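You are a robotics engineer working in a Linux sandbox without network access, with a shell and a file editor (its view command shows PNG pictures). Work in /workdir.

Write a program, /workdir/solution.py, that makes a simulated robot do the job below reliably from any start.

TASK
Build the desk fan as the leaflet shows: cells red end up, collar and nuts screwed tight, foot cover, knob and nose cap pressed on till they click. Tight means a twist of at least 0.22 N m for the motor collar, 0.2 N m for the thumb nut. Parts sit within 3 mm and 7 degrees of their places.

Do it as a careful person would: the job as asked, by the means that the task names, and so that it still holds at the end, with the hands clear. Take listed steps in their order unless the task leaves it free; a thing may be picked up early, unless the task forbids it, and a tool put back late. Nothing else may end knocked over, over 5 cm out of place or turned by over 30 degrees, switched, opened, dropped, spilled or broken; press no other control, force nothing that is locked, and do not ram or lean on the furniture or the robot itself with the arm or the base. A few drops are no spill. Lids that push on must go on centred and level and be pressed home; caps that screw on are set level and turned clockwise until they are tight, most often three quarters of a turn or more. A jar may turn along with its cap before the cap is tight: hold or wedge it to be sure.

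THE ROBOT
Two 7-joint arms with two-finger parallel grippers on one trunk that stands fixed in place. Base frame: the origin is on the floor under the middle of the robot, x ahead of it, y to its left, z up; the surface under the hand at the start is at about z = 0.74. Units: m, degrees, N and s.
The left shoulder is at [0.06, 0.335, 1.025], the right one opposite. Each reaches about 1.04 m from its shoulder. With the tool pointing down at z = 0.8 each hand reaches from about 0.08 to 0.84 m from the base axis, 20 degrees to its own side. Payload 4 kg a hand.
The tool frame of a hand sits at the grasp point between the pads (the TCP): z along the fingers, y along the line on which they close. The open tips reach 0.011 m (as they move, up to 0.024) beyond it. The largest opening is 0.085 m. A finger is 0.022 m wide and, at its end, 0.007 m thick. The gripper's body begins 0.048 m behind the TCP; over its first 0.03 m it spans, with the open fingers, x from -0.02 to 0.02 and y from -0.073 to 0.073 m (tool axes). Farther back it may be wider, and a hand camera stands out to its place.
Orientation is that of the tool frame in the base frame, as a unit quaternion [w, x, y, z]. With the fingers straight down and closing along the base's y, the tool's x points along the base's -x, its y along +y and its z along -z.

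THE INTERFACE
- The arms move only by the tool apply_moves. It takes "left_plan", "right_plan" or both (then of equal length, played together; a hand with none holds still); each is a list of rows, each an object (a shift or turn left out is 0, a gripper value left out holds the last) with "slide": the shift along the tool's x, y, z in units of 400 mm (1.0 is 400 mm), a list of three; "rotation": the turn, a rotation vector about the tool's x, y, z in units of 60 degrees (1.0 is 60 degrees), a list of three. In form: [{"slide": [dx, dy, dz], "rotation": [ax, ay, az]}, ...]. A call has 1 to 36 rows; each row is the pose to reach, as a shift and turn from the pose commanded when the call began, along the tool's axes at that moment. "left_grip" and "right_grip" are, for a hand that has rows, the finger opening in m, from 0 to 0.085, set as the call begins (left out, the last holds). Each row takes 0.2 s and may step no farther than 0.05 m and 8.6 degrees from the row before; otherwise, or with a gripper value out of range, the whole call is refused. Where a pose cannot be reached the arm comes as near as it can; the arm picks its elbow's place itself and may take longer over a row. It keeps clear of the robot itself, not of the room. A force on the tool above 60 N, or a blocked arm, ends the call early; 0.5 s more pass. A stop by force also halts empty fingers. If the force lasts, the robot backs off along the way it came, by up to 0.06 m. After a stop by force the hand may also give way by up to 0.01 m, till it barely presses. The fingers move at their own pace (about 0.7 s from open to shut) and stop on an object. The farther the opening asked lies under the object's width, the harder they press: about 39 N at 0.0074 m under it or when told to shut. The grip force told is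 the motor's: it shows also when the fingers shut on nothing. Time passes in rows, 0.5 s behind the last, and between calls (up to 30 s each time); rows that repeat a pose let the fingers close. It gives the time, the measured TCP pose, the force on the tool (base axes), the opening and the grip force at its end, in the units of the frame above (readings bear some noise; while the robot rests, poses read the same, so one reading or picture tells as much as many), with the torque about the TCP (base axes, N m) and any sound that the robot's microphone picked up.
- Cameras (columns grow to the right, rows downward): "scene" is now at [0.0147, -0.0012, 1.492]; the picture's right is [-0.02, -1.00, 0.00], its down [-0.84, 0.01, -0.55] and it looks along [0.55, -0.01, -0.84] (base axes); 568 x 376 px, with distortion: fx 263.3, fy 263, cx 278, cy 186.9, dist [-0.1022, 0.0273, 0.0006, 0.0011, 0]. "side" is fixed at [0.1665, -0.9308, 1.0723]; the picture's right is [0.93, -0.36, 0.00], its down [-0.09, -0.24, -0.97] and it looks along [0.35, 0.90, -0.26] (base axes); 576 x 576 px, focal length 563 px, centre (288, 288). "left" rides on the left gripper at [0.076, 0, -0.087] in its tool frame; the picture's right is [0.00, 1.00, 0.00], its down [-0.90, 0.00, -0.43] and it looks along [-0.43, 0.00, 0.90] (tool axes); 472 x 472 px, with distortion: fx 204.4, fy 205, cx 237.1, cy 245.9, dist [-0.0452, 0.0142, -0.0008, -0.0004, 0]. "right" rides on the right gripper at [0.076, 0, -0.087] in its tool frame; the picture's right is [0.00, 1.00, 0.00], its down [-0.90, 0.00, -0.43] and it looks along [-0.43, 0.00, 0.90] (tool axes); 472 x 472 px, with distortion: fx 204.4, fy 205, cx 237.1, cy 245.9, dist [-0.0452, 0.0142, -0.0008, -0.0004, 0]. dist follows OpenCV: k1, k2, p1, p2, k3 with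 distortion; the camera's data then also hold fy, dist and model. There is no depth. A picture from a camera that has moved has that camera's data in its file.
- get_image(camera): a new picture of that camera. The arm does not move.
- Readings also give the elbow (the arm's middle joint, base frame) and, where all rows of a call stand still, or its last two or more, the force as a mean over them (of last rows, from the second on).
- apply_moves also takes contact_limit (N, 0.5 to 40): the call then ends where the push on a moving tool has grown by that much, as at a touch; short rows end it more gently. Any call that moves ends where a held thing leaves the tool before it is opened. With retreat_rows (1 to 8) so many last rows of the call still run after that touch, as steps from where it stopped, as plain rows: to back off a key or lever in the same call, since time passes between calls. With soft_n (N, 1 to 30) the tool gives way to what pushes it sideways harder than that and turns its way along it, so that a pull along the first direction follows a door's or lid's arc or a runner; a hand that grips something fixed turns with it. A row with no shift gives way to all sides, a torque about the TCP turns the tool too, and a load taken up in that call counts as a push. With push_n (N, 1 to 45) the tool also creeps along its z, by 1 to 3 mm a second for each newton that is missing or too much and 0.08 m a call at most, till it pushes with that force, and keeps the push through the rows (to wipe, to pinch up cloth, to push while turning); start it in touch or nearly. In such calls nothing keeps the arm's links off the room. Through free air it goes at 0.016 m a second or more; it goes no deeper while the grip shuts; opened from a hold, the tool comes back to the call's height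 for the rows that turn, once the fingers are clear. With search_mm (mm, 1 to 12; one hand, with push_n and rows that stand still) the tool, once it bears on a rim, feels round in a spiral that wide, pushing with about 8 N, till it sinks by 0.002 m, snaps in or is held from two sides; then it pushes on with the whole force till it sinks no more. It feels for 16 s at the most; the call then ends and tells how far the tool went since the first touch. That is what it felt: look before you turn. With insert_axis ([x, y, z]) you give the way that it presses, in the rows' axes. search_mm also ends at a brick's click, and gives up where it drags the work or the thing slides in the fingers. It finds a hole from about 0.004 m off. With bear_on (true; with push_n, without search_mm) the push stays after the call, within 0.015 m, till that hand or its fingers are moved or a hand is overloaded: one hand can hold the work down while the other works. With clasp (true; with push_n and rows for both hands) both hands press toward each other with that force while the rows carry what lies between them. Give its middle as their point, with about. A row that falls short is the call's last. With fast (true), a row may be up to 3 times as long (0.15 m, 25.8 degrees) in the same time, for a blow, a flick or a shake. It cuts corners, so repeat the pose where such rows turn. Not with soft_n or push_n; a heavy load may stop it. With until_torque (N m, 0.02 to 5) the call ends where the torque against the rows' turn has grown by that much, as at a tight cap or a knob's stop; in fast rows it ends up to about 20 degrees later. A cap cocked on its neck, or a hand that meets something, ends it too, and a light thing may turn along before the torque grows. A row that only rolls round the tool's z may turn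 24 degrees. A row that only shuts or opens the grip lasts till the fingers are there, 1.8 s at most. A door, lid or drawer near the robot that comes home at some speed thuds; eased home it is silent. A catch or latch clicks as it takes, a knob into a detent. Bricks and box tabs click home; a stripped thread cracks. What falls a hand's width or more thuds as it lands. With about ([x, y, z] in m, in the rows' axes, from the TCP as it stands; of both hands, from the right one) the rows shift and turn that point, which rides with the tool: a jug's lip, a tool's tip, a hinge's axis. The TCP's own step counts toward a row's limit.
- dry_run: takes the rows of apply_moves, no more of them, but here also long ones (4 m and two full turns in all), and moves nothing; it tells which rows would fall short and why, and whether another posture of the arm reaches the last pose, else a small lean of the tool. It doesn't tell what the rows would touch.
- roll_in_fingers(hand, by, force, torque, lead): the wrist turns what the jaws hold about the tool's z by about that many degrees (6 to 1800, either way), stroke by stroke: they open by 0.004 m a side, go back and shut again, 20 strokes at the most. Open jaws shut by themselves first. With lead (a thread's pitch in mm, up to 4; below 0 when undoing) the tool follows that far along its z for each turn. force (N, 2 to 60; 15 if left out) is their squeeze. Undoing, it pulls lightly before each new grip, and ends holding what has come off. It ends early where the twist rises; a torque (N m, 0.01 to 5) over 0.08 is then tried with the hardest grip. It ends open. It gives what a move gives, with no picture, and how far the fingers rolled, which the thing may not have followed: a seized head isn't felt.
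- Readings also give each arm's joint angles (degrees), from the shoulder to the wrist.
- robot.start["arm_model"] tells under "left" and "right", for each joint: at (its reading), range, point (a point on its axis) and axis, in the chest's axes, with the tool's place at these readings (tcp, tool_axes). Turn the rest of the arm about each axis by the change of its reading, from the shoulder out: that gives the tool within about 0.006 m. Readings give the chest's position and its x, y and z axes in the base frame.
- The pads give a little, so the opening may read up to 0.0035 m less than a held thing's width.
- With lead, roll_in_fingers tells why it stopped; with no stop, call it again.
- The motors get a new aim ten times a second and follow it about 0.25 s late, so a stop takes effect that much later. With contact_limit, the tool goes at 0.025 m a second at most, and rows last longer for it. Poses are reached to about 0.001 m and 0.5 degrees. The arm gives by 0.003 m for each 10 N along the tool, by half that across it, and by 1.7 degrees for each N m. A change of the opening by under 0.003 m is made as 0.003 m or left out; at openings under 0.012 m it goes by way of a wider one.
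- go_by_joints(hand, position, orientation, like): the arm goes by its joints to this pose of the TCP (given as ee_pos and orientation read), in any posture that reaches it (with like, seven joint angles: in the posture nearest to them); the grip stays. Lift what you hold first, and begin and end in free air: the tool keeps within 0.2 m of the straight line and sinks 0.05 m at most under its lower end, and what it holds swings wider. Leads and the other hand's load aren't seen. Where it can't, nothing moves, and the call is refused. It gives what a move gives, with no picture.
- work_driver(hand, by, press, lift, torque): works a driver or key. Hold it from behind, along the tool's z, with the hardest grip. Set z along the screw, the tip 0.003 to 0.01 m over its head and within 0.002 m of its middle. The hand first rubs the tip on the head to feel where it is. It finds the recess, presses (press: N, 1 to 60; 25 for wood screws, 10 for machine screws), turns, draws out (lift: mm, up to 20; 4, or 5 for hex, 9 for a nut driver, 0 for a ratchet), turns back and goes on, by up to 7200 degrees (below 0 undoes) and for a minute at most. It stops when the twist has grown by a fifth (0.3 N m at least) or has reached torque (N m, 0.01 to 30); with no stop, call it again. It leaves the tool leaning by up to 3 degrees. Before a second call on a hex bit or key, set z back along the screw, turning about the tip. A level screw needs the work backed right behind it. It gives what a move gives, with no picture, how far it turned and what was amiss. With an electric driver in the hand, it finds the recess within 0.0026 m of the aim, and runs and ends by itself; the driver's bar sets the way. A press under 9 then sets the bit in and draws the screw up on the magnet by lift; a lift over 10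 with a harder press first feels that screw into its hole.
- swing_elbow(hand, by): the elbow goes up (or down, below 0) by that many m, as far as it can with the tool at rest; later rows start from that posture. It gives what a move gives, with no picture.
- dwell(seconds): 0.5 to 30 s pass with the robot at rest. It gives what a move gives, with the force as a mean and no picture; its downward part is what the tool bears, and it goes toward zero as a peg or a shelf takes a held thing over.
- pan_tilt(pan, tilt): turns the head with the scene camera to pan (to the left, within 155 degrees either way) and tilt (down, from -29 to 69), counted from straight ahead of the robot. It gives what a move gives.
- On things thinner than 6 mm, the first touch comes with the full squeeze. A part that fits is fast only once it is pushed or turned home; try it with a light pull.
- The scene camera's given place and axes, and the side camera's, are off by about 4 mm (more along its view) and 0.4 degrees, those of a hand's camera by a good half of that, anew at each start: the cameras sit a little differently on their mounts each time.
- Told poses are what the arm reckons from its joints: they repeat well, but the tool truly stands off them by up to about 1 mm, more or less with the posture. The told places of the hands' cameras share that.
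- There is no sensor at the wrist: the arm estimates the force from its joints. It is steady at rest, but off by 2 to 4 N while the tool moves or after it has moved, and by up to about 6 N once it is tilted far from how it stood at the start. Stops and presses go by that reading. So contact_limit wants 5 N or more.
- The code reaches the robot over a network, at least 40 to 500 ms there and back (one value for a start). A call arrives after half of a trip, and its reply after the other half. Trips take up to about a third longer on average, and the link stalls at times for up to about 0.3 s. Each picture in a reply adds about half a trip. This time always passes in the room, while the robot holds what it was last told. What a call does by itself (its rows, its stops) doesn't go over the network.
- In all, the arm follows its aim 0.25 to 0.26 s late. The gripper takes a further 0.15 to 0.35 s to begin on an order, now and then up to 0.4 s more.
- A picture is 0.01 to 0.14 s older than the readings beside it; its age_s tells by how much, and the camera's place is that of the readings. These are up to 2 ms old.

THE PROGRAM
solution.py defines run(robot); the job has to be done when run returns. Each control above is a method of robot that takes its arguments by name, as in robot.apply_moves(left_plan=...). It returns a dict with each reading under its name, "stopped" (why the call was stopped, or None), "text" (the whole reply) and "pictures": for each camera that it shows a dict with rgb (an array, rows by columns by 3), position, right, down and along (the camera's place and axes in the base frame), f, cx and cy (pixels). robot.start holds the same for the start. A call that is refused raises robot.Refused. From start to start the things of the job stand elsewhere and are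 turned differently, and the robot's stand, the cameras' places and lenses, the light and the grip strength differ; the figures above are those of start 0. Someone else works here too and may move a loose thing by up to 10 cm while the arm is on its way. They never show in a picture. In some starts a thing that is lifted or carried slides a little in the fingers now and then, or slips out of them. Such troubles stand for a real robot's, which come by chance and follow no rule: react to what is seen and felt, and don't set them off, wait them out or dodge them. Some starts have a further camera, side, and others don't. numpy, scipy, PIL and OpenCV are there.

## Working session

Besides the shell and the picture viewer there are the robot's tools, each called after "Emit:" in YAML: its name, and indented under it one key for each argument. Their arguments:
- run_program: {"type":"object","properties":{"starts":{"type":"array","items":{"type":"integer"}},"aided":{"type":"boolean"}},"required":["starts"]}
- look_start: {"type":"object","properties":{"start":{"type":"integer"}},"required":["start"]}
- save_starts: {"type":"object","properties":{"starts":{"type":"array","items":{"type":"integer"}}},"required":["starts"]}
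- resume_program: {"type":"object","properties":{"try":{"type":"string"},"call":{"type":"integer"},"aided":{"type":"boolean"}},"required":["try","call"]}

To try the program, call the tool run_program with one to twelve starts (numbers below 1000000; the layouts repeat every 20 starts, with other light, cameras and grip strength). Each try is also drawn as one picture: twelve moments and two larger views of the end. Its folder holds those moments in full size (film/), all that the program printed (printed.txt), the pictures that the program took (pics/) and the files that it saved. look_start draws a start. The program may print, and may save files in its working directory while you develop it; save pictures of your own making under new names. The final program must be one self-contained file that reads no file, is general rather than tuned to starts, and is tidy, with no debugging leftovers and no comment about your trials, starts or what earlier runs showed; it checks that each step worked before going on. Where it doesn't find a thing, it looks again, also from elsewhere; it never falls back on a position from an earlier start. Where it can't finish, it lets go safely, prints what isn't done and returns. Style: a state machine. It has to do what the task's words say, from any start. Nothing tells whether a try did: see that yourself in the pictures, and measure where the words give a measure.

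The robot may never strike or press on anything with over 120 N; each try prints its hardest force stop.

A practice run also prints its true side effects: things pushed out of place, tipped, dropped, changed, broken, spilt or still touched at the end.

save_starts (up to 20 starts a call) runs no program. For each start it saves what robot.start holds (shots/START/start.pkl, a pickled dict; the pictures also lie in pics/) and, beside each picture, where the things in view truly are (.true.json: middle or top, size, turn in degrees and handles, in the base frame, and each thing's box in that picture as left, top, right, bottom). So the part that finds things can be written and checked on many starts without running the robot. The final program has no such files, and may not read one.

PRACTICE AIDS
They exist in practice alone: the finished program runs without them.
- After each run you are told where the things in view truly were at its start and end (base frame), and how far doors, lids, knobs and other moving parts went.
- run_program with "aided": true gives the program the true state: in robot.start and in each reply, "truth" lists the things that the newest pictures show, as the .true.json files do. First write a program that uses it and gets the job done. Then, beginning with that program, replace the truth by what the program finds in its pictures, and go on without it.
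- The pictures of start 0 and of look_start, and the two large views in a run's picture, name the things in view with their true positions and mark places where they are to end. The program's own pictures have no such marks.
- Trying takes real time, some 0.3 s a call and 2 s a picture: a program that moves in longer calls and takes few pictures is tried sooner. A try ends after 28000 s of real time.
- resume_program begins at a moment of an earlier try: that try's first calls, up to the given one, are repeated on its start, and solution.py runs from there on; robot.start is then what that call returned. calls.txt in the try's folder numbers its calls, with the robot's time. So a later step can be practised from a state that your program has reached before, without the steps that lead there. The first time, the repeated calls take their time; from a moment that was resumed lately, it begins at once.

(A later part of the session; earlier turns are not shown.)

```bash
cd /workdir; grep -H 'mount' runs/021_start*/log.txt | sed -E 's/ +/ /g; s/runs.021_start//; s/.log.txt//' | cut -c1-130; grep -E 'locate|load' runs/021_start13/log.txt | sed -E 's/ +/ /g' | cut -c1-150 | sed -n '16,40p'
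```

```text
1: mount 0.6s [609.6 -90.8 739.6] -0.05 [ 0.81 3631. ] [ 1. -0.5 -2.6] [-0.18 0.18 -0.15] [-0.04 -0. 4.89]
1: mount 1.0s [610.8 -89.1 739.5] 0.03 [ 0.78 3539. ] [0.3 2.5 3.1] [ 0.06 -0.09 0.01] [ 0.01 -0.05 4.85]
1: #85 32 {'until_torque': 0.5} [611.7 -90.1 790.1] w 0.0466 F [-1.2, 3.9, -1.9] T [-0.44, 0.11, -0.39] row 25: the torque grew by
1: #480 32 {'until_torque': 0.5} [551. -29.7 852.7] w 0.0241 F [-0.8, 2.0, -2.2] T [-0.31, -0.06, -0.05] row 28: the torque grew b
1: #539 32 {'until_torque': 0.5} [670.1 -29.5 850.6] w 0.0248 F [0.1, 0.9, 0.2] T [-0.1, 0.29, -0.19] row 28: the torque grew by t
1: #554 32 {'until_torque': 0.5} [671.9 -30.2 850.8] w 0.0233 F [-3.2, -0.1, -0.1] T [-0.14, 0.01, -0.4] row 3: the torque grew by
1: #566 26 {'until_torque': 0.5} [670.7 -31. 850.5] w 0.0237 F [-1.3, -0.2, 0.5] T [-0.15, -0.09, -0.24] row 3: the torque grew by
1: #587 32 {'until_torque': 0.5} [671.1 -31.5 850.4] w 0.0237 F [-3.6, -0.4, -0.5] T [-0.23, -0.22, -0.08] row 5: the torque grew 
1: #617 2 {'until_torque': 0.5} [672.3 -31.4 850. ] w 0.0248 F [0.3, 2.0, -2.3] T [-0.24, 0.24, -0.29] row 2: the torque grew by t
1: #623 29 {'until_torque': 0.5} [670.9 -31.9 849.8] w 0.0237 F [-0.6, 1.5, -0.7] T [-0.17, 0.01, -0.11] row 4: the torque grew by
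1: #638 32 {'until_torque': 0.5} [669.1 -27.1 848.4] w 0.0241 F [-2.9, 1.0, -1.4] T [-0.16, -0.01, 0.0] row 30: the torque grew by
1: #653 32 {'until_torque': 0.5} [673.8 -31.2 848.3] w 0.0237 F [0.8, 1.6, -2.5] T [-0.24, 0.37, -0.24] row 2: the torque grew by 
1: #662 32 {'until_torque': 0.5} [674. -32.7 848.1] w 0.0237 F [-0.4, 1.1, -2.4] T [-0.4, 0.22, -0.28] row 3: the torque grew by t
1: #668 29 {'until_torque': 0.5} [668. -28.7 847.5] w 0.0233 F [-1.7, 0.0, -2.3] T [-0.12, 0.04, -0.03] row 22: the torque grew by
1: #680 4 {'until_torque': 0.5} [669.7 -27.3 847. ] w 0.0237 F [-0.5, 2.9, -1.6] T [-0.44, 0.15, -0.13] row 3: the torque grew by 
1: #688 32 {'until_torque': 0.5} [673.3 -31.5 848. ] w 0.0233 F [-0.2, 1.8, -2.4] T [-0.35, 0.22, -0.22] row 4: the torque grew by
1: #700 25 {'until_torque': 0.5} [667.9 -29.9 847.4] w 0.0237 F [-3.2, 0.6, -0.2] T [-0.36, -0.18, -0.19] row 14: the torque grew 
1: #722 16 {'until_torque': 0.5} [669.9 -30.4 851.3] w 0.0237 F [-0.7, -0.2, -0.8] T [-0.27, 0.28, -0.01] row 3: the torque grew b
1: #860 32 {'until_torque': 0.5} [ 551. -147.9 852. ] w 0.0237 F [-0.1, -0.7, -1.6] T [-0.15, -0.04, -0.26] row 32: the torque gre
1: #869 32 {'until_torque': 0.5} [ 551.9 -148.6 851.6] w 0.0237 F [0.4, 0.5, 0.2] T [-0.05, 0.1, -0.19] row 12: the torque grew by
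1: #881 16 {'until_torque': 0.5} [ 551.2 -147.7 851. ] w 0.0241 F [0.7, 3.8, -0.3] T [-0.54, 0.19, -0.22] row 13: the torque grew 
1: #890 32 {'until_torque': 0.5} [ 551. -149. 850.6] w 0.0241 F [-0.1, 2.1, -0.9] T [-0.54, 0.13, -0.25] row 2: the torque grew by
1: #896 30 {'until_torque': 0.5} [ 550.5 -148.4 850.4] w 0.0241 F [1.1, 1.1, -1.7] T [-0.35, 0.32, -0.01] row 6: the torque grew b
1: #911 32 {'until_torque': 0.5} [ 550.5 -148.6 850.4] w 0.0237 F [0.5, 1.3, -0.5] T [-0.32, 0.59, -0.19] row 3: the torque grew b
1: #926 32 {'until_torque': 0.5} [ 551.3 -149.5 850.4] w 0.0233 F [-2.1, 1.8, 0.5] T [-0.37, -0.04, -0.11] row 4: the torque grew 
1: #938 25 {'until_torque': 0.5} [ 550.8 -147.5 849.9] w 0.0241 F [0.5, 1.4, 0.0] T [-0.32, 0.12, -0.02] row 3: the torque grew by
1: #959 32 {'until_torque': 0.5} [ 550.3 -147.8 848.6] w 0.0233 F [0.0, -0.9, -0.9] T [0.39, 0.08, -0.24] row 5: the torque grew b
1: #974 32 {'until_torque': 0.5} [ 550.2 -147.7 847.9] w 0.0244 F [-0.3, 0.4, 0.6] T [-0.09, 0.03, -0.33] row 7: the torque grew b
1: #980 36 {'until_torque': 0.5} [ 552.8 -147.9 847.7] w 0.0233 F [-1.2, 0.7, -1.2] T [-0.24, 0.03, -0.12] row 19: the torque grew
1: #995 32 {'until_torque': 0.5} [ 552.1 -149.2 847.8] w 0.0244 F [2.7, -0.4, -0.8] T [-0.29, 0.15, -0.18] row 2: the torque grew 
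1: #1004 32 {'until_torque': 0.5} [ 551.2 -149.2 847.5] w 0.0237 F [-0.6, 0.7, -2.0] T [-0.34, 0.09, -0.29] row 19: the torque gre
1: #1026 15 {'until_torque': 0.5} [ 551.5 -149.2 852.2] w 0.0244 F [0.0, -1.1, 0.1] T [0.04, 0.17, -0.24] row 2: the torque grew b
1: #1035 32 {'until_torque': 0.5} [ 551.1 -149. 852.5] w 0.0237 F [-1.5, 2.7, -0.3] T [-0.38, 0.14, -0.11] row 2: the torque grew 
1: #1047 26 {'until_torque': 0.5} [ 551.9 -149. 851.7] w 0.0241 F [-0.6, -0.1, -0.3] T [-0.17, 0.11, -0.21] row 14: the torque gre
1: #1062 32 {'until_torque': 0.5} [ 551.1 -148.8 851.8] w 0.0241 F [-0.4, 1.3, 1.1] T [-0.23, -0.01, -0.56] row 4: the torque grew
1: #1068 29 {'until_torque': 0.5} [ 551. -149.4 851.5] w 0.0237 F [-3.0, 0.5, -0.9] T [-0.11, -0.19, -0.09] row 5: the torque grew
1: #1083 32 {'until_torque': 0.5} [ 551.3 -149.5 851.5] w 0.0237 F [-1.3, 0.1, 1.0] T [-0.14, 0.37, -0.17] row 4: the torque grew 
1: #1098 32 {'until_torque': 0.5} [ 551.4 -149.6 851.1] w 0.0233 F [-1.8, -0.6, -0.4] T [0.13, -0.08, -0.13] row 4: the torque gre
1: #1113 32 {'until_torque': 0.5} [ 550.9 -149.1 851. ] w 0.0237 F [-0.5, -1.9, -0.9] T [0.0, 0.0, -0.19] row 16: the torque grew 
1: #1134 32 {'until_torque': 0.5} [ 551.5 -148.1 852.3] w 0.0237 F [-1.6, 2.0, -0.5] T [-0.26, -0.11, -0.05] row 11: the torque gr
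1: #1155 32 {'until_torque': 0.5} [ 551.3 -147.9 850.9] w 0.0233 F [-1.0, -0.7, 1.2] T [0.02, 0.25, -0.21] row 11: the torque grew
1: #1170 32 {'until_torque': 0.5} [ 550.1 -148.5 850.8] w 0.0248 F [-0.2, 0.1, 0.7] T [-0.17, 0.29, -0.24] row 2: the torque grew 
1: #1179 32 {'until_torque': 0.5} [ 550.3 -148.9 850.9] w 0.0244 F [0.1, 1.2, -1.9] T [-0.45, 0.19, -0.24] row 2: the torque grew 
1: #1194 32 {'until_torque': 0.5} [ 553. -148.2 850.4] w 0.0241 F [-0.6, -0.2, -0.7] T [0.07, 0.14, -0.12] row 19: the torque grew
1: #1209 32 {'until_torque': 0.5} [ 549.9 -148.4 850.6] w 0.0237 F [-0.8, 1.2, 0.5] T [-0.22, 0.08, -0.1] row 2: the torque grew b
1: #1218 32 {'until_torque': 0.5} [ 549.9 -148.7 851.1] w 0.0237 F [0.7, 1.8, 0.8] T [-0.09, 0.26, -0.23] row 3: the torque grew b
1: #1227 32 {'until_torque': 0.5} [ 549.6 -148. 851.5] w 0.0241 F [1.6, 0.3, -1.5] T [-0.05, 0.37, -0.27] row 3: the torque grew b
1: #1236 32 {'until_torque': 0.5} [ 549.1 -148. 851.3] w 0.0237 F [1.3, 1.8, -1.6] T [-0.26, 0.17, -0.2] row 3: the torque grew by
1: #1257 32 {'until_torque': 0.5} [ 550.4 -146.8 850.8] w 0.0233 F [-2.4, -1.3, -2.0] T [0.2, 0.07, -0.28] row 9: the torque grew 
1: #1278 32 {'until_torque': 0.5} [ 549.1 -147.9 851.3] w 0.0237 F [-1.7, 0.5, -1.7] T [-0.34, -0.05, -0.13] row 4: the torque gre
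1: #1300 15 {'until_torque': 0.5} [ 551.2 -149.3 852.5] w 0.0233 F [-1.7, 0.0, -0.6] T [-0.1, 0.02, -0.13] row 3: the torque grew 
1: #1309 32 {'until_torque': 0.5} [ 551.7 -148.9 852.8] w 0.0233 F [0.9, 0.0, -0.3] T [-0.2, 0.37, -0.32] row 3: the torque grew b
1: #1330 32 {'until_torque': 0.5} [ 551.2 -149.3 852.1] w 0.0237 F [-0.9, 2.6, 0.1] T [-0.64, 0.34, -0.16] row 4: the torque grew 
1: #1339 32 {'until_torque': 0.5} [ 550.9 -149.3 852.1] w 0.0233 F [-0.2, 2.9, 0.2] T [-0.36, 0.07, -0.24] row 4: the torque grew 
1: #1360 32 {'until_torque': 0.5} [ 551.5 -148.9 851.8] w 0.0237 F [-1.2, 1.2, -0.1] T [-0.3, -0.14, -0.26] row 11: the torque gre
1: #1390 32 {'until_torque': 0.5} [ 550.9 -148. 851.3] w 0.0237 F [1.7, 1.9, -0.7] T [-0.21, 0.57, -0.24] row 6: the torque grew b
1: #1405 32 {'until_torque': 0.5} [ 550.1 -148.8 850.9] w 0.0233 F [-1.0, 1.0, -0.3] T [-0.06, -0.04, -0.18] row 6: the torque gre
1: #1417 23 {'until_torque': 0.5} [ 551.6 -149.1 850.4] w 0.0241 F [-0.3, -0.1, -0.3] T [-0.09, 0.49, -0.32] row 14: the torque gr
1: #1438 28 {'until_torque': 0.5} [ 551.9 -149.9 850.4] w 0.0241 F [1.8, 0.6, -1.7] T [-0.03, 0.17, -0.28] row 3: the torque grew 
1: #1447 32 {'until_torque': 0.5} [ 551.6 -150.1 850. ] w 0.0237 F [0.5, 0.6, 0.3] T [-0.13, 0.16, -0.12] row 7: the torque grew b
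1: #1456 32 {'until_torque': 0.5} [ 552.2 -150.1 849.7] w 0.0244 F [1.5, -0.6, 2.0] T [-0.04, 0.26, -0.19] row 2: the torque grew 
1: #1462 30 {'until_torque': 0.5} [ 549.6 -148.9 848.9] w 0.0237 F [-2.1, -1.5, -1.5] T [-0.12, -0.14, -0.19] row 16: the torque g
1: #1471 32 {'until_torque': 0.5} [ 552. -149.8 848.3] w 0.0241 F [-0.7, 0.3, 0.8] T [-0.04, 0.07, -0.24] row 2: the torque grew b
1: #1480 32 {'until_torque': 0.5} [ 552.2 -150. 848.3] w 0.0241 F [-2.1, 0.4, -1.0] T [-0.03, -0.02, -0.28] row 2: the torque grew
1: #1489 32 {'until_torque': 0.5} [ 552.8 -150.4 848.5] w 0.0237 F [2.2, 1.0, 0.6] T [-0.12, 0.16, -0.29] row 2: the torque grew b
1: #1498 32 {'until_torque': 0.5} [ 552.5 -150.4 848.3] w 0.0237 F [-0.8, -1.1, 1.7] T [-0.06, 0.09, -0.23] row 2: the torque grew
1: #1507 32 {'until_torque': 0.5} [ 552.4 -150.2 848.2] w 0.0233 F [-1.6, 0.4, 0.0] T [-0.25, -0.23, -0.42] row 2: the torque grew
1: #1516 32 {'until_torque': 0.5} [ 552.5 -150. 848.3] w 0.0233 F [-0.5, 1.4, -0.4] T [0.0, -0.03, -0.08] row 2: the torque grew b
1: #1547 32 {'until_torque': 0.5} [ 551.4 -149.4 852.3] w 0.0237 F [1.4, 1.6, 2.0] T [-0.11, 0.36, -0.34] row 3: the torque grew b
1: #1553 29 {'until_torque': 0.5} [ 551.4 -149.2 851.4] w 0.0237 F [-3.3, 0.9, -1.1] T [-0.31, -0.01, -0.19] row 17: the torque gr
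1: #1562 32 {'until_torque': 0.5} [ 550.6 -148.5 852.5] w 0.0237 F [0.0, 1.5, -2.0] T [-0.09, -0.08, -0.24] row 3: the torque grew
1: #1568 29 {'until_torque': 0.5} [ 551.2 -149.4 851.5] w 0.0241 F [0.6, 0.8, -0.1] T [-0.12, -0.16, -0.24] row 6: the torque grew
1: #1577 32 {'until_torque': 0.5} [ 551.1 -149.1 851.6] w 0.0237 F [-3.7, 1.8, -1.6] T [-0.29, -0.38, -0.02] row 4: the torque gre
1: #1598 32 {'until_torque': 0.5} [ 551.3 -149.7 851.8] w 0.0233 F [0.3, -0.4, 0.7] T [0.03, 0.04, -0.48] row 3: the torque grew b
1: #1613 32 {'until_torque': 0.5} [ 551.3 -148.7 851.8] w 0.0233 F [-0.1, -1.6, 0.3] T [0.16, 0.0, -0.12] row 8: the torque grew b
1: #1622 32 {'until_torque': 0.5} [ 550.5 -149.1 851.5] w 0.0233 F [-2.6, 1.3, -0.6] T [-0.02, -0.46, -0.17] row 3: the torque gre
1: #1628 28 {'until_torque': 0.5} [ 552.1 -148. 851.1] w 0.0237 F [-1.3, 1.1, -0.6] T [-0.26, -0.22, -0.14] row 12: the torque gre
1: #1643 32 {'until_torque': 0.5} [ 549.7 -147.9 850.7] w 0.0233 F [-0.3, 1.2, -0.1] T [-0.32, 0.13, -0.34] row 3: the torque grew
1: #1652 32 {'until_torque': 0.5} [ 550. -148.6 850.6] w 0.0237 F [-0.6, 1.0, -1.2] T [0.0, -0.26, -0.31] row 5: the torque grew b
1: #1661 32 {'until_torque': 0.5} [ 549.8 -148.4 850.5] w 0.0237 F [0.5, 0.5, -1.4] T [-0.09, 0.25, -0.07] row 5: the torque grew 
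1: #1673 24 {'until_torque': 0.5} [ 550.8 -148. 850.4] w 0.0237 F [-0.5, 1.3, -1.4] T [-0.12, 0.1, -0.42] row 2: the torque grew b
1: #1682 32 {'until_torque': 0.5} [ 549.9 -147.8 849.7] w 0.0233 F [-0.3, 2.9, -1.2] T [-0.48, 0.17, -0.37] row 4: the torque grew
1: #1697 32 {'until_torque': 0.5} [ 552.6 -148.2 848.5] w 0.0237 F [-0.5, 0.5, -1.3] T [-0.2, -0.16, -0.27] row 16: the torque gre
1: #1712 32 {'until_torque': 0.5} [ 549.5 -147.1 848.1] w 0.0233 F [-0.5, 3.0, 0.4] T [-0.44, 0.24, -0.31] row 5: the torque grew 
1: #1721 32 {'until_torque': 0.5} [ 550. -148.5 848.2] w 0.0233 F [0.9, 2.5, -1.2] T [-0.46, -0.13, -0.39] row 5: the torque grew 
1: #1727 27 {'until_torque': 0.5} [ 551.3 -149. 847.8] w 0.0237 F [-0.9, 0.5, 0.6] T [-0.19, 0.07, -0.26] row 23: the torque grew 
1: #1742 32 {'until_torque': 0.5} [ 550.7 -149.3 847.7] w 0.0237 F [-0.3, 0.7, -0.8] T [-0.03, 0.03, -0.33] row 6: the torque grew
1: #1757 32 {'until_torque': 0.5} [ 550.5 -148.9 847.4] w 0.0233 F [0.1, -0.3, 1.1] T [0.14, 0.01, -0.08] row 6: the torque grew b
1: #1778 32 {'until_torque': 0.5} [ 550. -148.6 847.4] w 0.0237 F [1.4, 0.0, -0.4] T [0.07, 0.15, -0.32] row 6: the torque grew by
1: #1805 15 {'until_torque': 0.5} [ 551.4 -149.4 852.4] w 0.0237 F [-0.6, 0.1, -1.3] T [-0.28, 0.16, -0.32] row 5: the torque grew
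1: #1820 32 {'until_torque': 0.5} [ 552.1 -148.1 851.5] w 0.0241 F [1.0, -0.2, -0.3] T [-0.14, -0.02, -0.51] row 12: the torque gr
1: #1826 20 {'until_torque': 0.5} [ 551.8 -148.7 851.3] w 0.0241 F [-0.5, 0.5, -0.2] T [-0.25, 0.08, -0.3] row 6: the torque grew 
1: #1841 32 {'until_torque': 0.5} [ 551.3 -148.9 851.2] w 0.0233 F [0.7, 1.8, 0.8] T [-0.17, -0.13, -0.3] row 5: the torque grew b
1: #1853 23 {'until_torque': 0.5} [ 550.9 -148.7 851.1] w 0.0237 F [-1.8, 0.7, 1.3] T [-0.24, -0.08, -0.2] row 2: the torque grew 
1: #1874 28 {'until_torque': 0.5} [ 550.5 -148. 850.9] w 0.0233 F [-1.1, 2.9, 0.5] T [-0.26, 0.01, -0.46] row 3: the torque grew b
1: #1880 26 {'until_torque': 0.5} [ 551.5 -147.8 850.7] w 0.0237 F [0.2, 2.2, -2.3] T [-0.62, -0.03, -0.31] row 6: the torque grew
1: #1901 28 {'until_torque': 0.5} [ 550.2 -147.4 851. ] w 0.0237 F [2.1, 2.0, 1.6] T [-0.05, 0.46, -0.14] row 3: the torque grew b
1: #1916 32 {'until_torque': 0.5} [ 550.8 -148.6 850.9] w 0.0241 F [1.8, 1.0, -0.2] T [-0.12, -0.01, -0.48] row 7: the torque grew
1: #1922 25 {'until_torque': 0.5} [ 550.9 -147.7 850.7] w 0.0233 F [-0.8, 0.2, 0.9] T [-0.11, 0.02, -0.2] row 5: the torque grew b
1: #1937 32 {'until_torque': 0.5} [ 550.7 -148.7 850.6] w 0.0237 F [0.6, 0.0, 0.9] T [-0.15, 0.09, -0.13] row 13: the torque grew 
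1: #1943 20 {'until_torque': 0.5} [ 551.4 -148.8 850.4] w 0.0237 F [-1.9, 0.3, -2.3] T [-0.59, -0.05, -0.12] row 6: the torque gre
1: #1952 32 {'until_torque': 0.5} [ 550.7 -148.5 850.3] w 0.0233 F [0.6, 0.2, 0.7] T [0.05, 0.44, -0.31] row 7: the torque grew by
1: #1964 32 {'until_torque': 0.5} [ 551.4 -149.3 850.3] w 0.0244 F [0.4, 1.0, -0.4] T [-0.23, 0.18, -0.25] row 2: the torque grew 
1: #1973 32 {'until_torque': 0.5} [ 551.2 -149.1 850.4] w 0.0241 F [1.8, 0.6, -0.9] T [-0.03, -0.1, -0.46] row 8: the torque grew 
1: #1982 32 {'until_torque': 0.5} [ 551.2 -149.4 850.6] w 0.0241 F [-0.5, 0.6, 1.3] T [0.12, -0.25, -0.26] row 2: the torque grew 
1: #1991 32 {'until_torque': 0.5} [ 551. -149.4 850.8] w 0.0241 F [0.0, 2.5, 1.0] T [-0.43, 0.04, -0.45] row 2: the torque grew by
1: #1997 30 {'until_torque': 0.5} [ 551. -149.1 850.3] w 0.0237 F [-0.3, 1.3, -0.7] T [-0.22, 0.09, -0.31] row 17: the torque grew
1: #2006 32 {'until_torque': 0.5} [ 551.2 -149.4 848.6] w 0.0233 F [1.4, 1.7, -0.4] T [-0.33, 0.21, -0.42] row 7: the torque grew 
1: #2015 32 {'until_torque': 0.5} [ 551.9 -149.6 848.4] w 0.0237 F [-0.3, 2.4, -0.8] T [-0.23, -0.19, -0.42] row 2: the torque gre
1: #2024 32 {'until_torque': 0.5} [ 552.8 -150. 848.4] w 0.0237 F [0.9, 1.7, -0.6] T [-0.15, -0.04, -0.43] row 2: the torque grew 
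1: #2033 32 {'until_torque': 0.5} [ 551.8 -149.5 850. ] w 0.0237 F [0.4, 1.5, -0.4] T [-0.06, 0.03, -0.54] row 2: the torque grew 
1: #2055 15 {'until_torque': 0.5} [ 551.3 -149.4 851.6] w 0.0244 F [-0.4, 1.8, 1.3] T [-0.35, -0.09, -0.43] row 2: the torque grew
1: #2064 32 {'until_torque': 0.5} [ 550.9 -148.6 851.1] w 0.0237 F [-2.3, 1.1, -0.8] T [-0.2, 0.04, -0.44] row 2: the torque grew 
1: #2073 32 {'until_torque': 0.5} [ 551.5 -149.5 850.5] w 0.0237 F [1.1, 0.9, -0.4] T [-0.12, -0.01, -0.35] row 8: the torque grew
1: #2079 24 {'until_torque': 0.5} [ 550.9 -149.1 850.5] w 0.0237 F [-0.8, 0.6, -0.9] T [-0.09, -0.16, -0.3] row 6: the torque grew
< truncated lines 116-461 >
....0, -0.9, 1.0] T [0.02, -0.07, 0.14] row 4: the torque grew by 
8: #1770 32 {'until_torque': 0.5} [668.7 -80.2 852. ] w 0.0232 F [0.5, -2.8, 1.2] T [0.07, 0.21, -0.09] row 4: the torque grew by 
8: #1798 16 {'until_torque': 0.5} [670.4 -81.1 851.7] w 0.0232 F [-0.6, -0.7, 1.0] T [-0.03, 0.48, -0.16] row 4: the torque grew b
8: #1819 32 {'until_torque': 0.5} [670.1 -80.9 851.5] w 0.0232 F [1.7, 0.9, -0.2] T [-0.46, 0.34, -0.38] row 4: the torque grew by
8: #1849 32 {'until_torque': 0.5} [669.9 -81. 850.9] w 0.0236 F [1.8, -0.7, 0.1] T [-0.14, 0.21, 0.02] row 4: the torque grew by t
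8: #1870 32 {'until_torque': 0.5} [668.4 -79.3 849.2] w 0.0236 F [0.9, 0.8, 0.6] T [-0.51, 0.04, -0.02] row 5: the torque grew by 
8: #1891 32 {'until_torque': 0.5} [667.1 -78.4 849.3] w 0.0228 F [-0.1, 0.6, -0.2] T [-0.11, 0.12, -0.36] row 3: the torque grew b
8: #1912 32 {'until_torque': 0.5} [667.8 -79. 849. ] w 0.0236 F [-0.1, -0.3, 0.9] T [-0.33, -0.02, 0.04] row 5: the torque grew by
8: #1933 32 {'until_torque': 0.5} [666.4 -77.9 848.9] w 0.0232 F [-1.7, -1.3, 0.4] T [0.25, -0.11, -0.22] row 4: the torque grew b
8: #1948 32 {'until_torque': 0.5} [670.3 -75.3 848.5] w 0.0236 F [-3.1, -1.1, 0.2] T [-0.05, -0.08, -0.23] row 10: the torque grew
8: #1979 15 {'until_torque': 0.5} [669.4 -79.9 851.6] w 0.0232 F [-3.1, -1.6, 0.1] T [0.09, -0.21, -0.27] row 3: the torque grew b
8: #1991 8 {'until_torque': 0.5} [669.7 -79.9 851.6] w 0.024 F [-3.2, 1.3, 0.1] T [-0.35, -0.2, -0.15] row 8: the torque grew by t
8: #2014 32 {'until_torque': 0.5} [669.7 -80. 851.4] w 0.0236 F [1.0, 1.1, -0.6] T [-0.06, 0.3, -0.01] row 5: the torque grew by t
8: #2029 32 {'until_torque': 0.5} [669.6 -80.1 851.2] w 0.0236 F [-2.0, -1.3, -0.2] T [0.29, 0.15, -0.04] row 5: the torque grew b
8: #2050 32 {'until_torque': 0.5} [669.8 -80. 851.3] w 0.0236 F [-0.2, 0.3, -0.1] T [-0.13, 0.17, 0.01] row 5: the torque grew by 
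8: #2071 32 {'until_torque': 0.5} [670.8 -80. 851.1] w 0.0236 F [-0.4, -0.6, 1.7] T [-0.15, 0.0, -0.11] row 11: the torque grew by
8: #2077 22 {'until_torque': 0.5} [669.7 -81. 851.1] w 0.024 F [-0.4, 0.1, 1.5] T [-0.23, 0.28, 0.08] row 6: the torque grew by th
8: #2098 32 {'until_torque': 0.5} [669.8 -79.4 851. ] w 0.0232 F [-0.6, 0.4, 2.6] T [-0.16, 0.52, -0.18] row 5: the torque grew by
8: #2119 32 {'until_torque': 0.5} [669.6 -80.1 851.2] w 0.0236 F [-1.8, 0.0, -1.4] T [-0.17, 0.33, -0.03] row 5: the torque grew b
8: #2140 32 {'until_torque': 0.5} [670.5 -80.9 849.6] w 0.0232 F [-0.4, 1.1, -0.8] T [-0.37, 0.33, -0.19] row 4: the torque grew b
8: #2155 32 {'until_torque': 0.5} [670.8 -81.1 849.1] w 0.0236 F [0.0, 0.7, 0.9] T [-0.54, 0.33, 0.1] row 6: the torque grew by th
8: #2176 32 {'until_torque': 0.5} [670.2 -80.7 849. ] w 0.0236 F [0.1, 0.8, -0.7] T [-0.24, 0.38, -0.07] row 5: the torque grew by
8: #2197 32 {'until_torque': 0.5} [670.5 -81.3 848.8] w 0.0236 F [1.6, -1.4, -0.3] T [0.01, 0.52, -0.04] row 6: the torque grew by
8: #2218 32 {'until_torque': 0.5} [669.9 -80.3 849.1] w 0.024 F [-0.7, 0.0, 0.2] T [0.07, 0.27, -0.04] row 6: the torque grew by t
8: #2239 32 {'until_torque': 0.5} [670.4 -80.5 848.6] w 0.024 F [-2.0, -1.0, 2.0] T [-0.01, -0.09, -0.25] row 6: the torque grew b
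8: #2254 32 {'until_torque': 0.5} [669.9 -79.9 848.2] w 0.0236 F [-1.2, -2.3, -0.5] T [0.16, 0.08, 0.02] row 6: the torque grew by
8: #2281 36 {'until_torque': 0.5} [669.4 -79.1 848.4] w 0.0236 F [-0.7, 2.1, 1.5] T [-0.3, -0.11, -0.11] row 3: the torque grew by
8: #2296 32 {'until_torque': 0.5} [669.2 -79.2 848.3] w 0.0232 F [-1.2, 1.1, 0.3] T [-0.61, 0.4, -0.1] row 6: the torque grew by t
8: #2317 16 {'until_torque': 0.5} [670.7 -81.1 852.3] w 0.0244 F [-1.7, 1.1, -1.7] T [-0.18, -0.08, -0.22] row 2: the torque grew 
8: #2323 14 {'until_torque': 0.5} [670.5 -81. 852.2] w 0.0236 F [-0.7, -0.9, 0.8] T [-0.1, 0.2, -0.25] row 5: the torque grew by t
8: #2344 28 {'until_torque': 0.5} [670.4 -81. 851.8] w 0.0232 F [-1.3, -1.0, 1.4] T [0.03, 0.25, -0.09] row 3: the torque grew by 
8: #2356 22 {'until_torque': 0.5} [670.2 -80.7 851.4] w 0.024 F [-2.0, 0.5, 1.6] T [-0.37, -0.05, -0.14] row 19: the torque grew b
8: #2385 28 {'until_torque': 0.5} [670.6 -81. 851. ] w 0.0232 F [-0.8, 0.6, -0.9] T [-0.55, 0.07, -0.03] row 3: the torque grew by
8: #2412 28 {'until_torque': 0.5} [670.4 -80.8 851.4] w 0.0232 F [-1.8, -1.8, 0.8] T [0.05, -0.05, -0.06] row 3: the torque grew b
8: #2427 32 {'until_torque': 0.5} [669.5 -80.2 851.9] w 0.0244 F [-1.1, 0.7, -1.9] T [-0.12, -0.24, -0.2] row 2: the torque grew b
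8: #2436 32 {'until_torque': 0.5} [669.6 -81. 851. ] w 0.0244 F [-0.8, 0.4, 0.1] T [-0.17, -0.12, -0.34] row 2: the torque grew by
8: #2445 32 {'until_torque': 0.5} [669.7 -81. 851.6] w 0.0244 F [-0.9, 0.7, 0.3] T [-0.41, 0.06, -0.21] row 2: the torque grew by 
8: #2454 32 {'until_torque': 0.5} [669.2 -80.5 851.7] w 0.0244 F [-0.2, 1.5, 1.0] T [-0.14, 0.11, -0.26] row 2: the torque grew by
8: #2460 30 {'until_torque': 0.5} [670. -80.1 851.4] w 0.024 F [-3.5, 0.9, 1.8] T [-0.42, -0.3, -0.06] row 5: the torque grew by t
8: #2475 32 {'until_torque': 0.5} [670.2 -79.8 852. ] w 0.0244 F [0.2, 1.2, 1.0] T [0.06, -0.31, -0.38] row 2: the torque grew by 
8: #2481 30 {'until_torque': 0.5} [670.8 -81.5 851.8] w 0.0236 F [-0.7, 0.8, 1.0] T [-0.07, 0.04, -0.08] row 5: the torque grew by
8: #2496 32 {'until_torque': 0.5} [670.8 -81.3 851.3] w 0.0236 F [-0.5, 1.5, -0.2] T [-0.28, 0.0, -0.11] row 7: the torque grew by
8: #2511 32 {'until_torque': 0.5} [670.5 -80.9 851.7] w 0.0232 F [0.5, -0.1, 1.0] T [-0.27, 0.35, -0.1] row 7: the torque grew by 
8: #2526 32 {'until_torque': 0.5} [670.6 -81. 851.8] w 0.0236 F [-1.4, -1.3, 0.7] T [-0.09, -0.01, -0.25] row 13: the torque grew 
8: #2535 32 {'until_torque': 0.5} [670.1 -80.1 851.2] w 0.0236 F [-1.7, -0.4, 0.2] T [0.02, 0.03, -0.01] row 7: the torque grew by
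8: #2573 16 {'until_torque': 0.5} [671.4 -81.2 852.3] w 0.0236 F [-0.1, 0.6, 1.3] T [-0.33, 0.23, 0.04] row 2: the torque grew by 
8: #2635 32 {'until_torque': 0.5} [ 671.3 -198.2 851.5] w 0.0232 F [-1.9, 0.9, 0.3] T [-0.33, 0.03, -0.1] row 4: the torque grew b
8: #2647 23 {'until_torque': 0.5} [ 671.1 -196.5 851.2] w 0.0232 F [-1.6, 0.4, 0.0] T [-0.19, 0.01, -0.37] row 3: the torque grew 
8: #2659 17 {'until_torque': 0.5} [ 671.1 -198.6 851.1] w 0.0236 F [-2.5, -2.3, 0.1] T [-0.29, 0.13, -0.03] row 3: the torque grew
8: #2674 32 {'until_torque': 0.5} [ 672.1 -198.6 851.4] w 0.024 F [-2.1, -2.3, 0.8] T [0.02, 0.13, -0.21] row 2: the torque grew b
8: #2680 30 {'until_torque': 0.5} [ 670.8 -197.6 851. ] w 0.0232 F [0.4, 1.2, 0.3] T [-0.07, 0.54, -0.17] row 6: the torque grew b
8: #2695 32 {'until_torque': 0.5} [ 670.8 -199.5 851.6] w 0.0236 F [0.2, 1.1, -0.1] T [-0.16, 0.23, 0.02] row 4: the torque grew b
8: #2707 25 {'until_torque': 0.5} [ 670.8 -198.8 851.2] w 0.0236 F [-0.8, -0.9, -1.3] T [-0.18, 0.18, 0.15] row 19: the torque gre
8: #2728 32 {'until_torque': 0.5} [ 672.4 -199.6 851.5] w 0.0232 F [-1.3, 0.1, 0.6] T [-0.04, 0.11, 0.06] row 3: the torque grew b
8: #2743 32 {'until_torque': 0.5} [ 671.4 -198.9 851.7] w 0.0236 F [-0.6, 0.3, 0.5] T [-0.12, 0.13, -0.01] row 5: the torque grew 
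8: #2781 32 {'until_torque': 0.5} [ 670.9 -199.1 851.4] w 0.0236 F [0.8, -1.5, -1.4] T [0.05, 0.09, -0.04] row 12: the torque grew
8: #2787 20 {'until_torque': 0.5} [ 669.5 -200. 850.1] w 0.0236 F [-0.4, 2.0, 2.2] T [-0.67, 0.15, 0.01] row 6: the torque grew by
8: #2796 32 {'until_torque': 0.5} [ 671.7 -199.9 851.2] w 0.0236 F [-1.1, 1.1, 0.5] T [-0.12, 0.02, -0.07] row 7: the torque grew 
8: #2820 16 {'until_torque': 0.5} [ 670.6 -199.4 851.7] w 0.0236 F [-1.8, 0.0, 1.0] T [-0.22, -0.36, -0.09] row 2: the torque grew
8: #2835 32 {'until_torque': 0.5} [ 670.1 -198.1 851.3] w 0.0236 F [-1.8, 0.2, 0.7] T [-0.13, 0.25, -0.03] row 2: the torque grew 
8: #2850 32 {'until_torque': 0.5} [ 670.1 -199.9 851. ] w 0.0236 F [-1.2, 0.4, 0.8] T [-0.3, 0.31, 0.02] row 3: the torque grew by
8: #2868 32 {'until_torque': 0.5} [ 670.2 -198. 849.3] w 0.0236 F [1.6, -1.0, -0.4] T [-0.19, 0.28, 0.05] row 9: the torque grew b
8: #2883 32 {'until_torque': 0.5} [ 669.4 -198.6 849.1] w 0.0236 F [-0.5, 1.8, 1.1] T [-0.42, 0.25, 0.08] row 4: the torque grew b
8: #2904 32 {'until_torque': 0.5} [ 669.1 -199.5 849. ] w 0.0236 F [1.4, -0.1, -0.2] T [-0.31, 0.09, 0.0] row 4: the torque grew b
8: #2919 32 {'until_torque': 0.5} [ 668.2 -198.7 848.9] w 0.0236 F [2.3, 1.1, -0.5] T [-0.26, 0.04, -0.09] row 4: the torque grew 
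8: #2940 32 {'until_torque': 0.5} [ 668.3 -198.3 848.7] w 0.0232 F [-1.1, 0.0, 0.1] T [-0.29, 0.17, -0.33] row 3: the torque grew 
8: #2961 32 {'until_torque': 0.5} [ 668.4 -197.9 848.5] w 0.0236 F [1.3, -2.1, -0.1] T [0.06, 0.49, -0.22] row 5: the torque grew 
8: #2982 32 {'until_torque': 0.5} [ 668.3 -197.1 848.3] w 0.0236 F [-0.6, -0.7, 2.1] T [-0.18, 0.13, 0.0] row 5: the torque grew b
8: #3003 32 {'until_torque': 0.5} [ 667.4 -196.5 848.5] w 0.0232 F [-0.8, 0.4, 0.4] T [-0.41, 0.04, -0.15] row 5: the torque grew 
9: mount 0.3s [ 559.5 -189.5 740.3] -0.18 [ 0.78 3634. ] [ 1.4 1.3 -3.5] [-0.14 0.02 0.24] [-0.07 0.02 4.76]
9: mount 5.2s [ 560.4 -189.7 740.7] 0.34 [ 0.71 3590. ] [-2. 0.6 5.1] [ 0.02 0.04 -0.24] [-0.02 -0.01 4.55]
9: #91 32 {'until_torque': 0.5} [ 561.8 -190.1 793.9] w 0.0444 F [0.3, 2.8, -0.8] T [-0.2, 0.13, -0.18] row 23: the torque grew by
9: #97 2 {'until_torque': 0.5} [ 562.9 -191.8 793.9] w 0.0444 F [1.6, 0.7, -0.5] T [0.01, -0.28, -0.22] row 2: the torque grew by 
9: #118 5 {'until_torque': 0.5} [ 561.9 -189.1 789.9] w 0.048 F [0.0, 1.9, 0.3] T [-0.01, 0.08, -0.18] row 2: the torque grew by t
9: #124 2 {'until_torque': 0.5} [ 562.8 -190.2 789.9] w 0.0476 F [-0.7, 0.3, 0.0] T [-0.04, -0.1, 0.21] row 2: the torque grew by 
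9: #150 8 {'until_torque': 0.5} [ 561.1 -189.1 790. ] w 0.048 F [-1.5, 2.9, 0.0] T [0.03, -0.19, -0.32] row 2: the torque grew by 
9: #187 15 {'until_torque': 0.5} [ 561.9 -189.9 788.8] w 0.048 F [0.3, 0.4, -2.4] T [-0.08, -0.02, 0.1] row 8: the torque grew by 
9: #221 20 {'until_torque': 0.5} [ 561.6 -190.9 787.8] w 0.0463 F [0.3, 0.8, -1.3] T [-0.12, -0.26, 0.12] row 3: the torque grew b
9: #254 22 {'until_torque': 0.5} [ 561.9 -190.4 787.9] w 0.0463 F [1.3, -0.1, -0.9] T [0.05, 0.22, 0.02] row 3: the torque grew by
9: #287 16 {'until_torque': 0.5} [ 561.6 -190.2 787.1] w 0.0476 F [0.2, 0.1, 0.0] T [0.12, 0.04, 0.07] row 2: the torque grew by t
9: #321 14 {'until_torque': 0.5} [ 562.5 -190. 787.6] w 0.0472 F [-0.2, 0.5, 1.0] T [-0.09, 0.05, 0.19] row 2: the torque grew by 
9: #355 16 {'until_torque': 0.5} [ 561.6 -190. 787.5] w 0.048 F [0.4, 0.8, -0.4] T [-0.23, -0.09, 0.05] row 2: the torque grew by 
9: #361 2 {'until_torque': 0.5} [ 562.2 -190.2 787.4] w 0.0472 F [-0.4, 1.3, -1.1] T [-0.27, -0.2, 0.13] row 2: the torque grew by
9: #389 24 {'until_torque': 0.5} [ 562.6 -190.3 787.3] w 0.048 F [1.0, 0.7, -1.8] T [-0.07, 0.04, 0.14] row 2: the torque grew by 
9: #395 2 {'until_torque': 0.5} [ 562.6 -191.5 787.3] w 0.0476 F [-0.7, 1.2, 0.2] T [-0.32, 0.01, 0.14] row 2: the torque grew by 
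9: #423 16 {'until_torque': 0.5} [ 561.8 -190.7 787.5] w 0.048 F [1.2, 1.2, -0.7] T [-0.12, 0.02, 0.04] row 2: the torque grew by 
9: #429 2 {'until_torque': 0.5} [ 560.9 -190.4 787.5] w 0.0476 F [1.7, 0.7, -0.8] T [-0.16, 0.16, -0.03] row 2: the torque grew by
9: #457 14 {'until_torque': 0.5} [ 562.5 -191.2 787.3] w 0.0468 F [1.1, 0.4, -0.7] T [-0.08, -0.02, 0.21] row 2: the torque grew b
9: #491 20 {'until_torque': 0.5} [ 562. -190.6 787.6] w 0.048 F [-0.1, 0.3, 1.0] T [-0.17, -0.3, 0.05] row 2: the torque grew by t
9: #497 2 {'until_torque': 0.5} [ 562.1 -191.3 787.6] w 0.0476 F [-0.1, 1.9, 0.8] T [-0.22, -0.01, 0.13] row 2: the torque grew by
9: #524 16 {'until_torque': 0.5} [ 561.2 -190.6 787.1] w 0.048 F [-0.5, 1.0, 0.6] T [-0.05, -0.09, 0.25] row 2: the torque grew by
9: #530 2 {'until_torque': 0.5} [ 560.8 -191. 787. ] w 0.0468 F [0.3, 2.2, 0.1] T [-0.32, -0.3, 0.17] row 2: the torque grew by th
 locate foot cover [743.9 218.9 759.3] t90.0 y131 c0.83 e0.77 n459 h1.0 m0.74 TRUTH d=[-0.1 2.4 -0.7] tilt 90 yaw 0.0 z [0.74, 0.78]
 load [-1.2 -2.4 4.9] [-0.3 -0.2 0.2] w 0.0688 [ 0.95 235. ] TRUTH d=[-0.1 3.4 -0.7] tilt 90 yaw 0.0 z [0.74, 0.78]
 load [ 0.1 -1.1 6.3] [ 0. -0.1 0.5] w 0.0688 [ 0.69 238. ] TRUTH d=[ 1.1 1.4 -1.3] tilt 91 yaw -11.0 z [0.753, 0.87]
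 load [ 0.1 -1.1 6.3] [ 0. -0.1 0.5] w 0.0688 [ 0.69 238. ] TRUTH d=[ 1.1 1.4 -1.3] tilt 91 yaw -11.0 z [0.753, 0.87]
 load [-0.3 -1.7 6.4] [ 0.1 -0. -0.1] w 0.0688 [ 0.64 237. ] TRUTH d=[ 1.5 1.5 -1.6] tilt 91 yaw 33.0 z [0.754, 0.871]
 locate foot cover [654. 170.6 797.5] t90.3 y-90 c0.94 e0.85 n260 h1.0 m0.93 TRUTH d=[ 0.5 2.6 -0.7] tilt 90 yaw -180.0 z [0.74, 0.856]
 load [ 5.1 -2.3 11.9] [-0.1 -0.1 0.6] w 0.04 [ 0.49 220. ] TRUTH d=[ 0.4 3.2 -0.7] tilt 90 yaw -90.0 z [0.74, 0.856]
 load [ 6.3 -2. 11.3] [-0.5 -0.3 0.2] w 0.04 [ 0.86 221. ] TRUTH d=[-0.9 0.4 0. ] tilt 0 yaw -90.0 z [0.855, 0.925]
 locate speed knob [ 604.6 -484.9 744.5] t0.0 y0 c0.87 e0.80 n98 h1.0 m0.81 TRUTH d=[0.6 0.1 0. ] tilt 0 yaw -93.0 z [0.744, 0.758]
 load [-0.8 0.1 18.7] [-0. -0.1 -0.1] w 0.0217 [ 0.64 64. ] TRUTH d=[-0.8 0.2 0.1] tilt 0 yaw -93.0 z [0.744, 0.759]
 load [-1.2 0.1 18.7] [-0. -0.1 -0.1] w 0.0217 [ 0.55 63. ] TRUTH d=[-1.2 -0.6 -0.4] tilt 0 yaw -63.0 z [0.853, 0.868]
 locate rotor [475.8 3.6 739.5] t0.1 y-0 c0.76 e0.84 n118 h0 m0.63 TRUTH d=[ 0.9 2.6 -0. ] tilt 0 yaw 81.0 z [0.74, 0.761]
 load [-3.8 -1.6 21.5] [ 0. 0.4 -0.2] w 0.0245 [ 0.55 50. ] TRUTH d=[ 0.8 2.5 -1.3] tilt 0 yaw 74.0 z [0.74, 0.761]
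 load [-3.7 -1.9 21.5] [ 0. 0.4 -0.2] w 0.0245 [ 0.52 49. ] TRUTH d=[ 1.1 2.6 -1.4] tilt 0 yaw 74.0 z [0.821, 0.843]
 locate nose cap [ 603.4 -421.2 744.6] t0.0 y0 c0.88 e0.96 n26 h1.0 m0.97 TRUTH d=[0.4 0.8 1.1] tilt 0 yaw -82.0 z [0.744, 0.757]
 load [-0.4 -0.4 20.1] [-0.1 0. -0.1] w 0.0229 [ 0.35 19. ] TRUTH d=[-0. 0.1 0.4] tilt 0 yaw -82.0 z [0.744, 0.757]
 load [-0.5 -0.3 20.1] [-0.1 0. -0.1] w 0.0229 [ 0.73 20. ] TRUTH d=[-0.9 0.1 0.5] tilt 0 yaw -52.0 z [0.821, 0.834]
 locate drum [660.9 9. 739. ] t0.1 y79 c0.90 e0.77 n1242 h0 m0.69 TRUTH d=[ 0.9 2. -1. ] tilt 0 yaw -100.0 z [0.74, 0.796]
 load [-1.4 1.2 14.1] [0.7 0.4 0.1] w 0.0056 [ 0.29 404. ] TRUTH d=[-2.9 -0.7 -0.8] tilt 0 yaw -98.0 z [0.74, 0.797]
 load [-1.3 1.7 13.9] [ 0.9 0.2 -0.1] w 0.0056 [ 0.32 406. ] TRUTH d=[-2.2 -1.4 -1.2] tilt 1 yaw -88.0 z [0.852, 0.912]
 locate front guard [464.6 199.1 739.1] t0.3 y6 c0.99 e0.82 n1225 h0 m0.81 TRUTH d=[ 0.6 2.1 -0.9] tilt 0 yaw -83.0 z [0.74, 0.754]
 load [-4.5 -2.3 20.8] [ 0.6 0.2 -0. ] w 0.036 [ 0.76 383. ] TRUTH d=[-0. 2.9 -0.8] tilt 0 yaw -83.0 z [0.74, 0.754]
 load [-5.2 -2. 20.7] [0.4 0.1 0. ] w 0.036 [ 0.74 383. ] TRUTH d=[-0.4 2.5 -0.3] tilt 1 yaw -91.0 z [0.853, 0.87]
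 locate bush [ 535.2 -488. 744.8] t0.1 y-0 c0.78 e0.71 n122 h0 m0.56 TRUTH d=[0.2 0. 0.4] tilt 0 yaw -87.0 z [0.744, 0.752]
 locate thumb nut [ 497.3 -523.5 744.4] t0.0 y0 c0.86 e0.54 n173 h0 m0.46 TRUTH d=[ 38.3 -162.5 0.4] tilt 0 yaw -81.0 z [0.744, 0.757]
```

```bash
cd /workdir; for s in 1 4 5 6 8 9 11 12 13 14 15 16; do echo "$s: $(grep '^   mount' runs/021_start$s/log.txt | sed -E 's/ +/ /g; s/mount//; s/\[[^[]*$//; s/\[ /[/g' | tr '\n' '|') $(grep 'locate front guard' runs/021_start$s/log.txt | head -1 | grep -o 'd=[^]]*')"; done | cut -c1-260
```

```text
1:   0.6s [609.6 -90.8 739.6] -0.05 [0.81 3631. ] [1. -0.5 -2.6] [-0.18 0.18 -0.15] |  1.0s [610.8 -89.1 739.5] 0.03 [0.78 3539. ] [0.3 2.5 3.1] [0.06 -0.09 0.01] | d=[-0.4 -1.  -1.6
4:   0.6s [609.7 -89.5 740. ] 0.36 [0.81 3579. ] [-1.1 0.5 -0.9] [-0.23 0.07 -0.53] |  0.3s [610.6 -89.4 740.5] 0.04 [0.77 3570. ] [0.1 -0.6 2. ] [-0.17 0.03 0.08] | d=[-0.2  0.4 -1.3
5:   1.0s [611.2 -39.3 740.2] -0.15 [0.8 3647. ] [1.5 -0.3 -0.8] [0.08 -0.02 0.26] |  4.7s [609.9 -40.3 740.7] 0.11 [0.74 3537. ] [-0.4 1.8 3.1] [-0.18 0.03 -0.03] | 
6:   0.4s [659.4 -89.9 739.8] 0.22 [0.78 3644. ] [2.4 3.6 -4.4] [0.09 -0.01 0.13] |  0.3s [660.6 -90.2 740.2] -0.09 [0.81 3582. ] [2.2 2. 1.1] [0.3 -0.04 -0.04] | d=[-0.3  0.3 -2. 
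8:   0.7s [609.6 -140.6 739.6] -0.05 [0.81 3610. ] [1.5 1.8 1.3] [-0.11 0.04 -0.08] |  0.3s [611. -139.9 740. ] -0.33 [0.78 3586. ] [-0. 1.1 3. ] [0.26 -0.25 0.23] | d=[-0.6 -0.3 -1.3
9:   0.3s [559.5 -189.5 740.3] -0.18 [0.78 3634. ] [1.4 1.3 -3.5] [-0.14 0.02 0.24] |  5.2s [560.4 -189.7 740.7] 0.34 [0.71 3590. ] [-2. 0.6 5.1] [0.02 0.04 -0.24] | 
11:   6.6s [662.5 62.4 740.1] -1.27 [0.21 3620. ] [-2.3 -1.1 -0.8] [-0.51 -0.22 -0.01] |  2.8s [660.5 10.1 740. ] -0.07 [0.74 3498. ] [-3.5 2.2 1.6] [0.05 0.23 -0.23] |  2.0s [659.5 10.5 740.8] -0.13 [0.82 3628. ] [-0.6 1.5 -2.7] [0.08 -0.06 0.01] | d=[ 0.7  0
12:   0.4s [510.7 -138.5 739.5] 0.32 [0.81 3608. ] [1.8 1. 0.1] [-0.08 0.15 -0.27] |  1.1s [509.7 -139.2 740.4] 0.37 [0.81 3618. ] [0.5 1. -3.8] [-0.14 0.25 -0.23] | d=[ 0.6  1.  -1.6
13:   7.6s [611.2 -187.8 739.9] -0.25 [0.57 3576. ] [1.2 -0.8 1.3] [-0.05 0.22 0.68] |  12.8s [610.1 -189.8 741.4] 0.08 [0.7 3627. ] [-2. 1. 2.5] [0.08 0.34 0.03] | d=[ 0.6  2.1 -0.9
14:   0.5s [660.2 -140.2 740. ] -0.01 [0.8 3632. ] [-0.9 -1.7 2.5] [-0.02 -0.23 -0.04] |  1.8s [659.2 -139.8 740.5] 0.03 [0.78 3679. ] [-0.5 0.2 -5.9] [-0.03 0.13 0. ] | d=[ 0.2 -0.4 -1.1
15:   0.8s [709.8 -40.1 740. ] 0.34 [0.8 3620. ] [0. 0.9 -1. ] [0.03 -0.02 -0.34] |  0.8s [709.7 -39.3 740. ] 0.1 [0.79 3617. ] [1.5 2.5 -3.2] [-0.04 -0.1 0.02] | d=[-0.2 -0.9 -1.2
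16:   0.9s [658.9 -190.5 739.8] -0.23 [0.82 3632. ] [-0.3 0.9 -1.4] [0.04 -0.08 0.23] |  4.9s [660.4 -189.8 740.3] -0.22 [0.75 3635. ] [0.9 0.5 4.9] [0.08 -0.23 0.18] | d=[-1.1  0.1 -1.4
```

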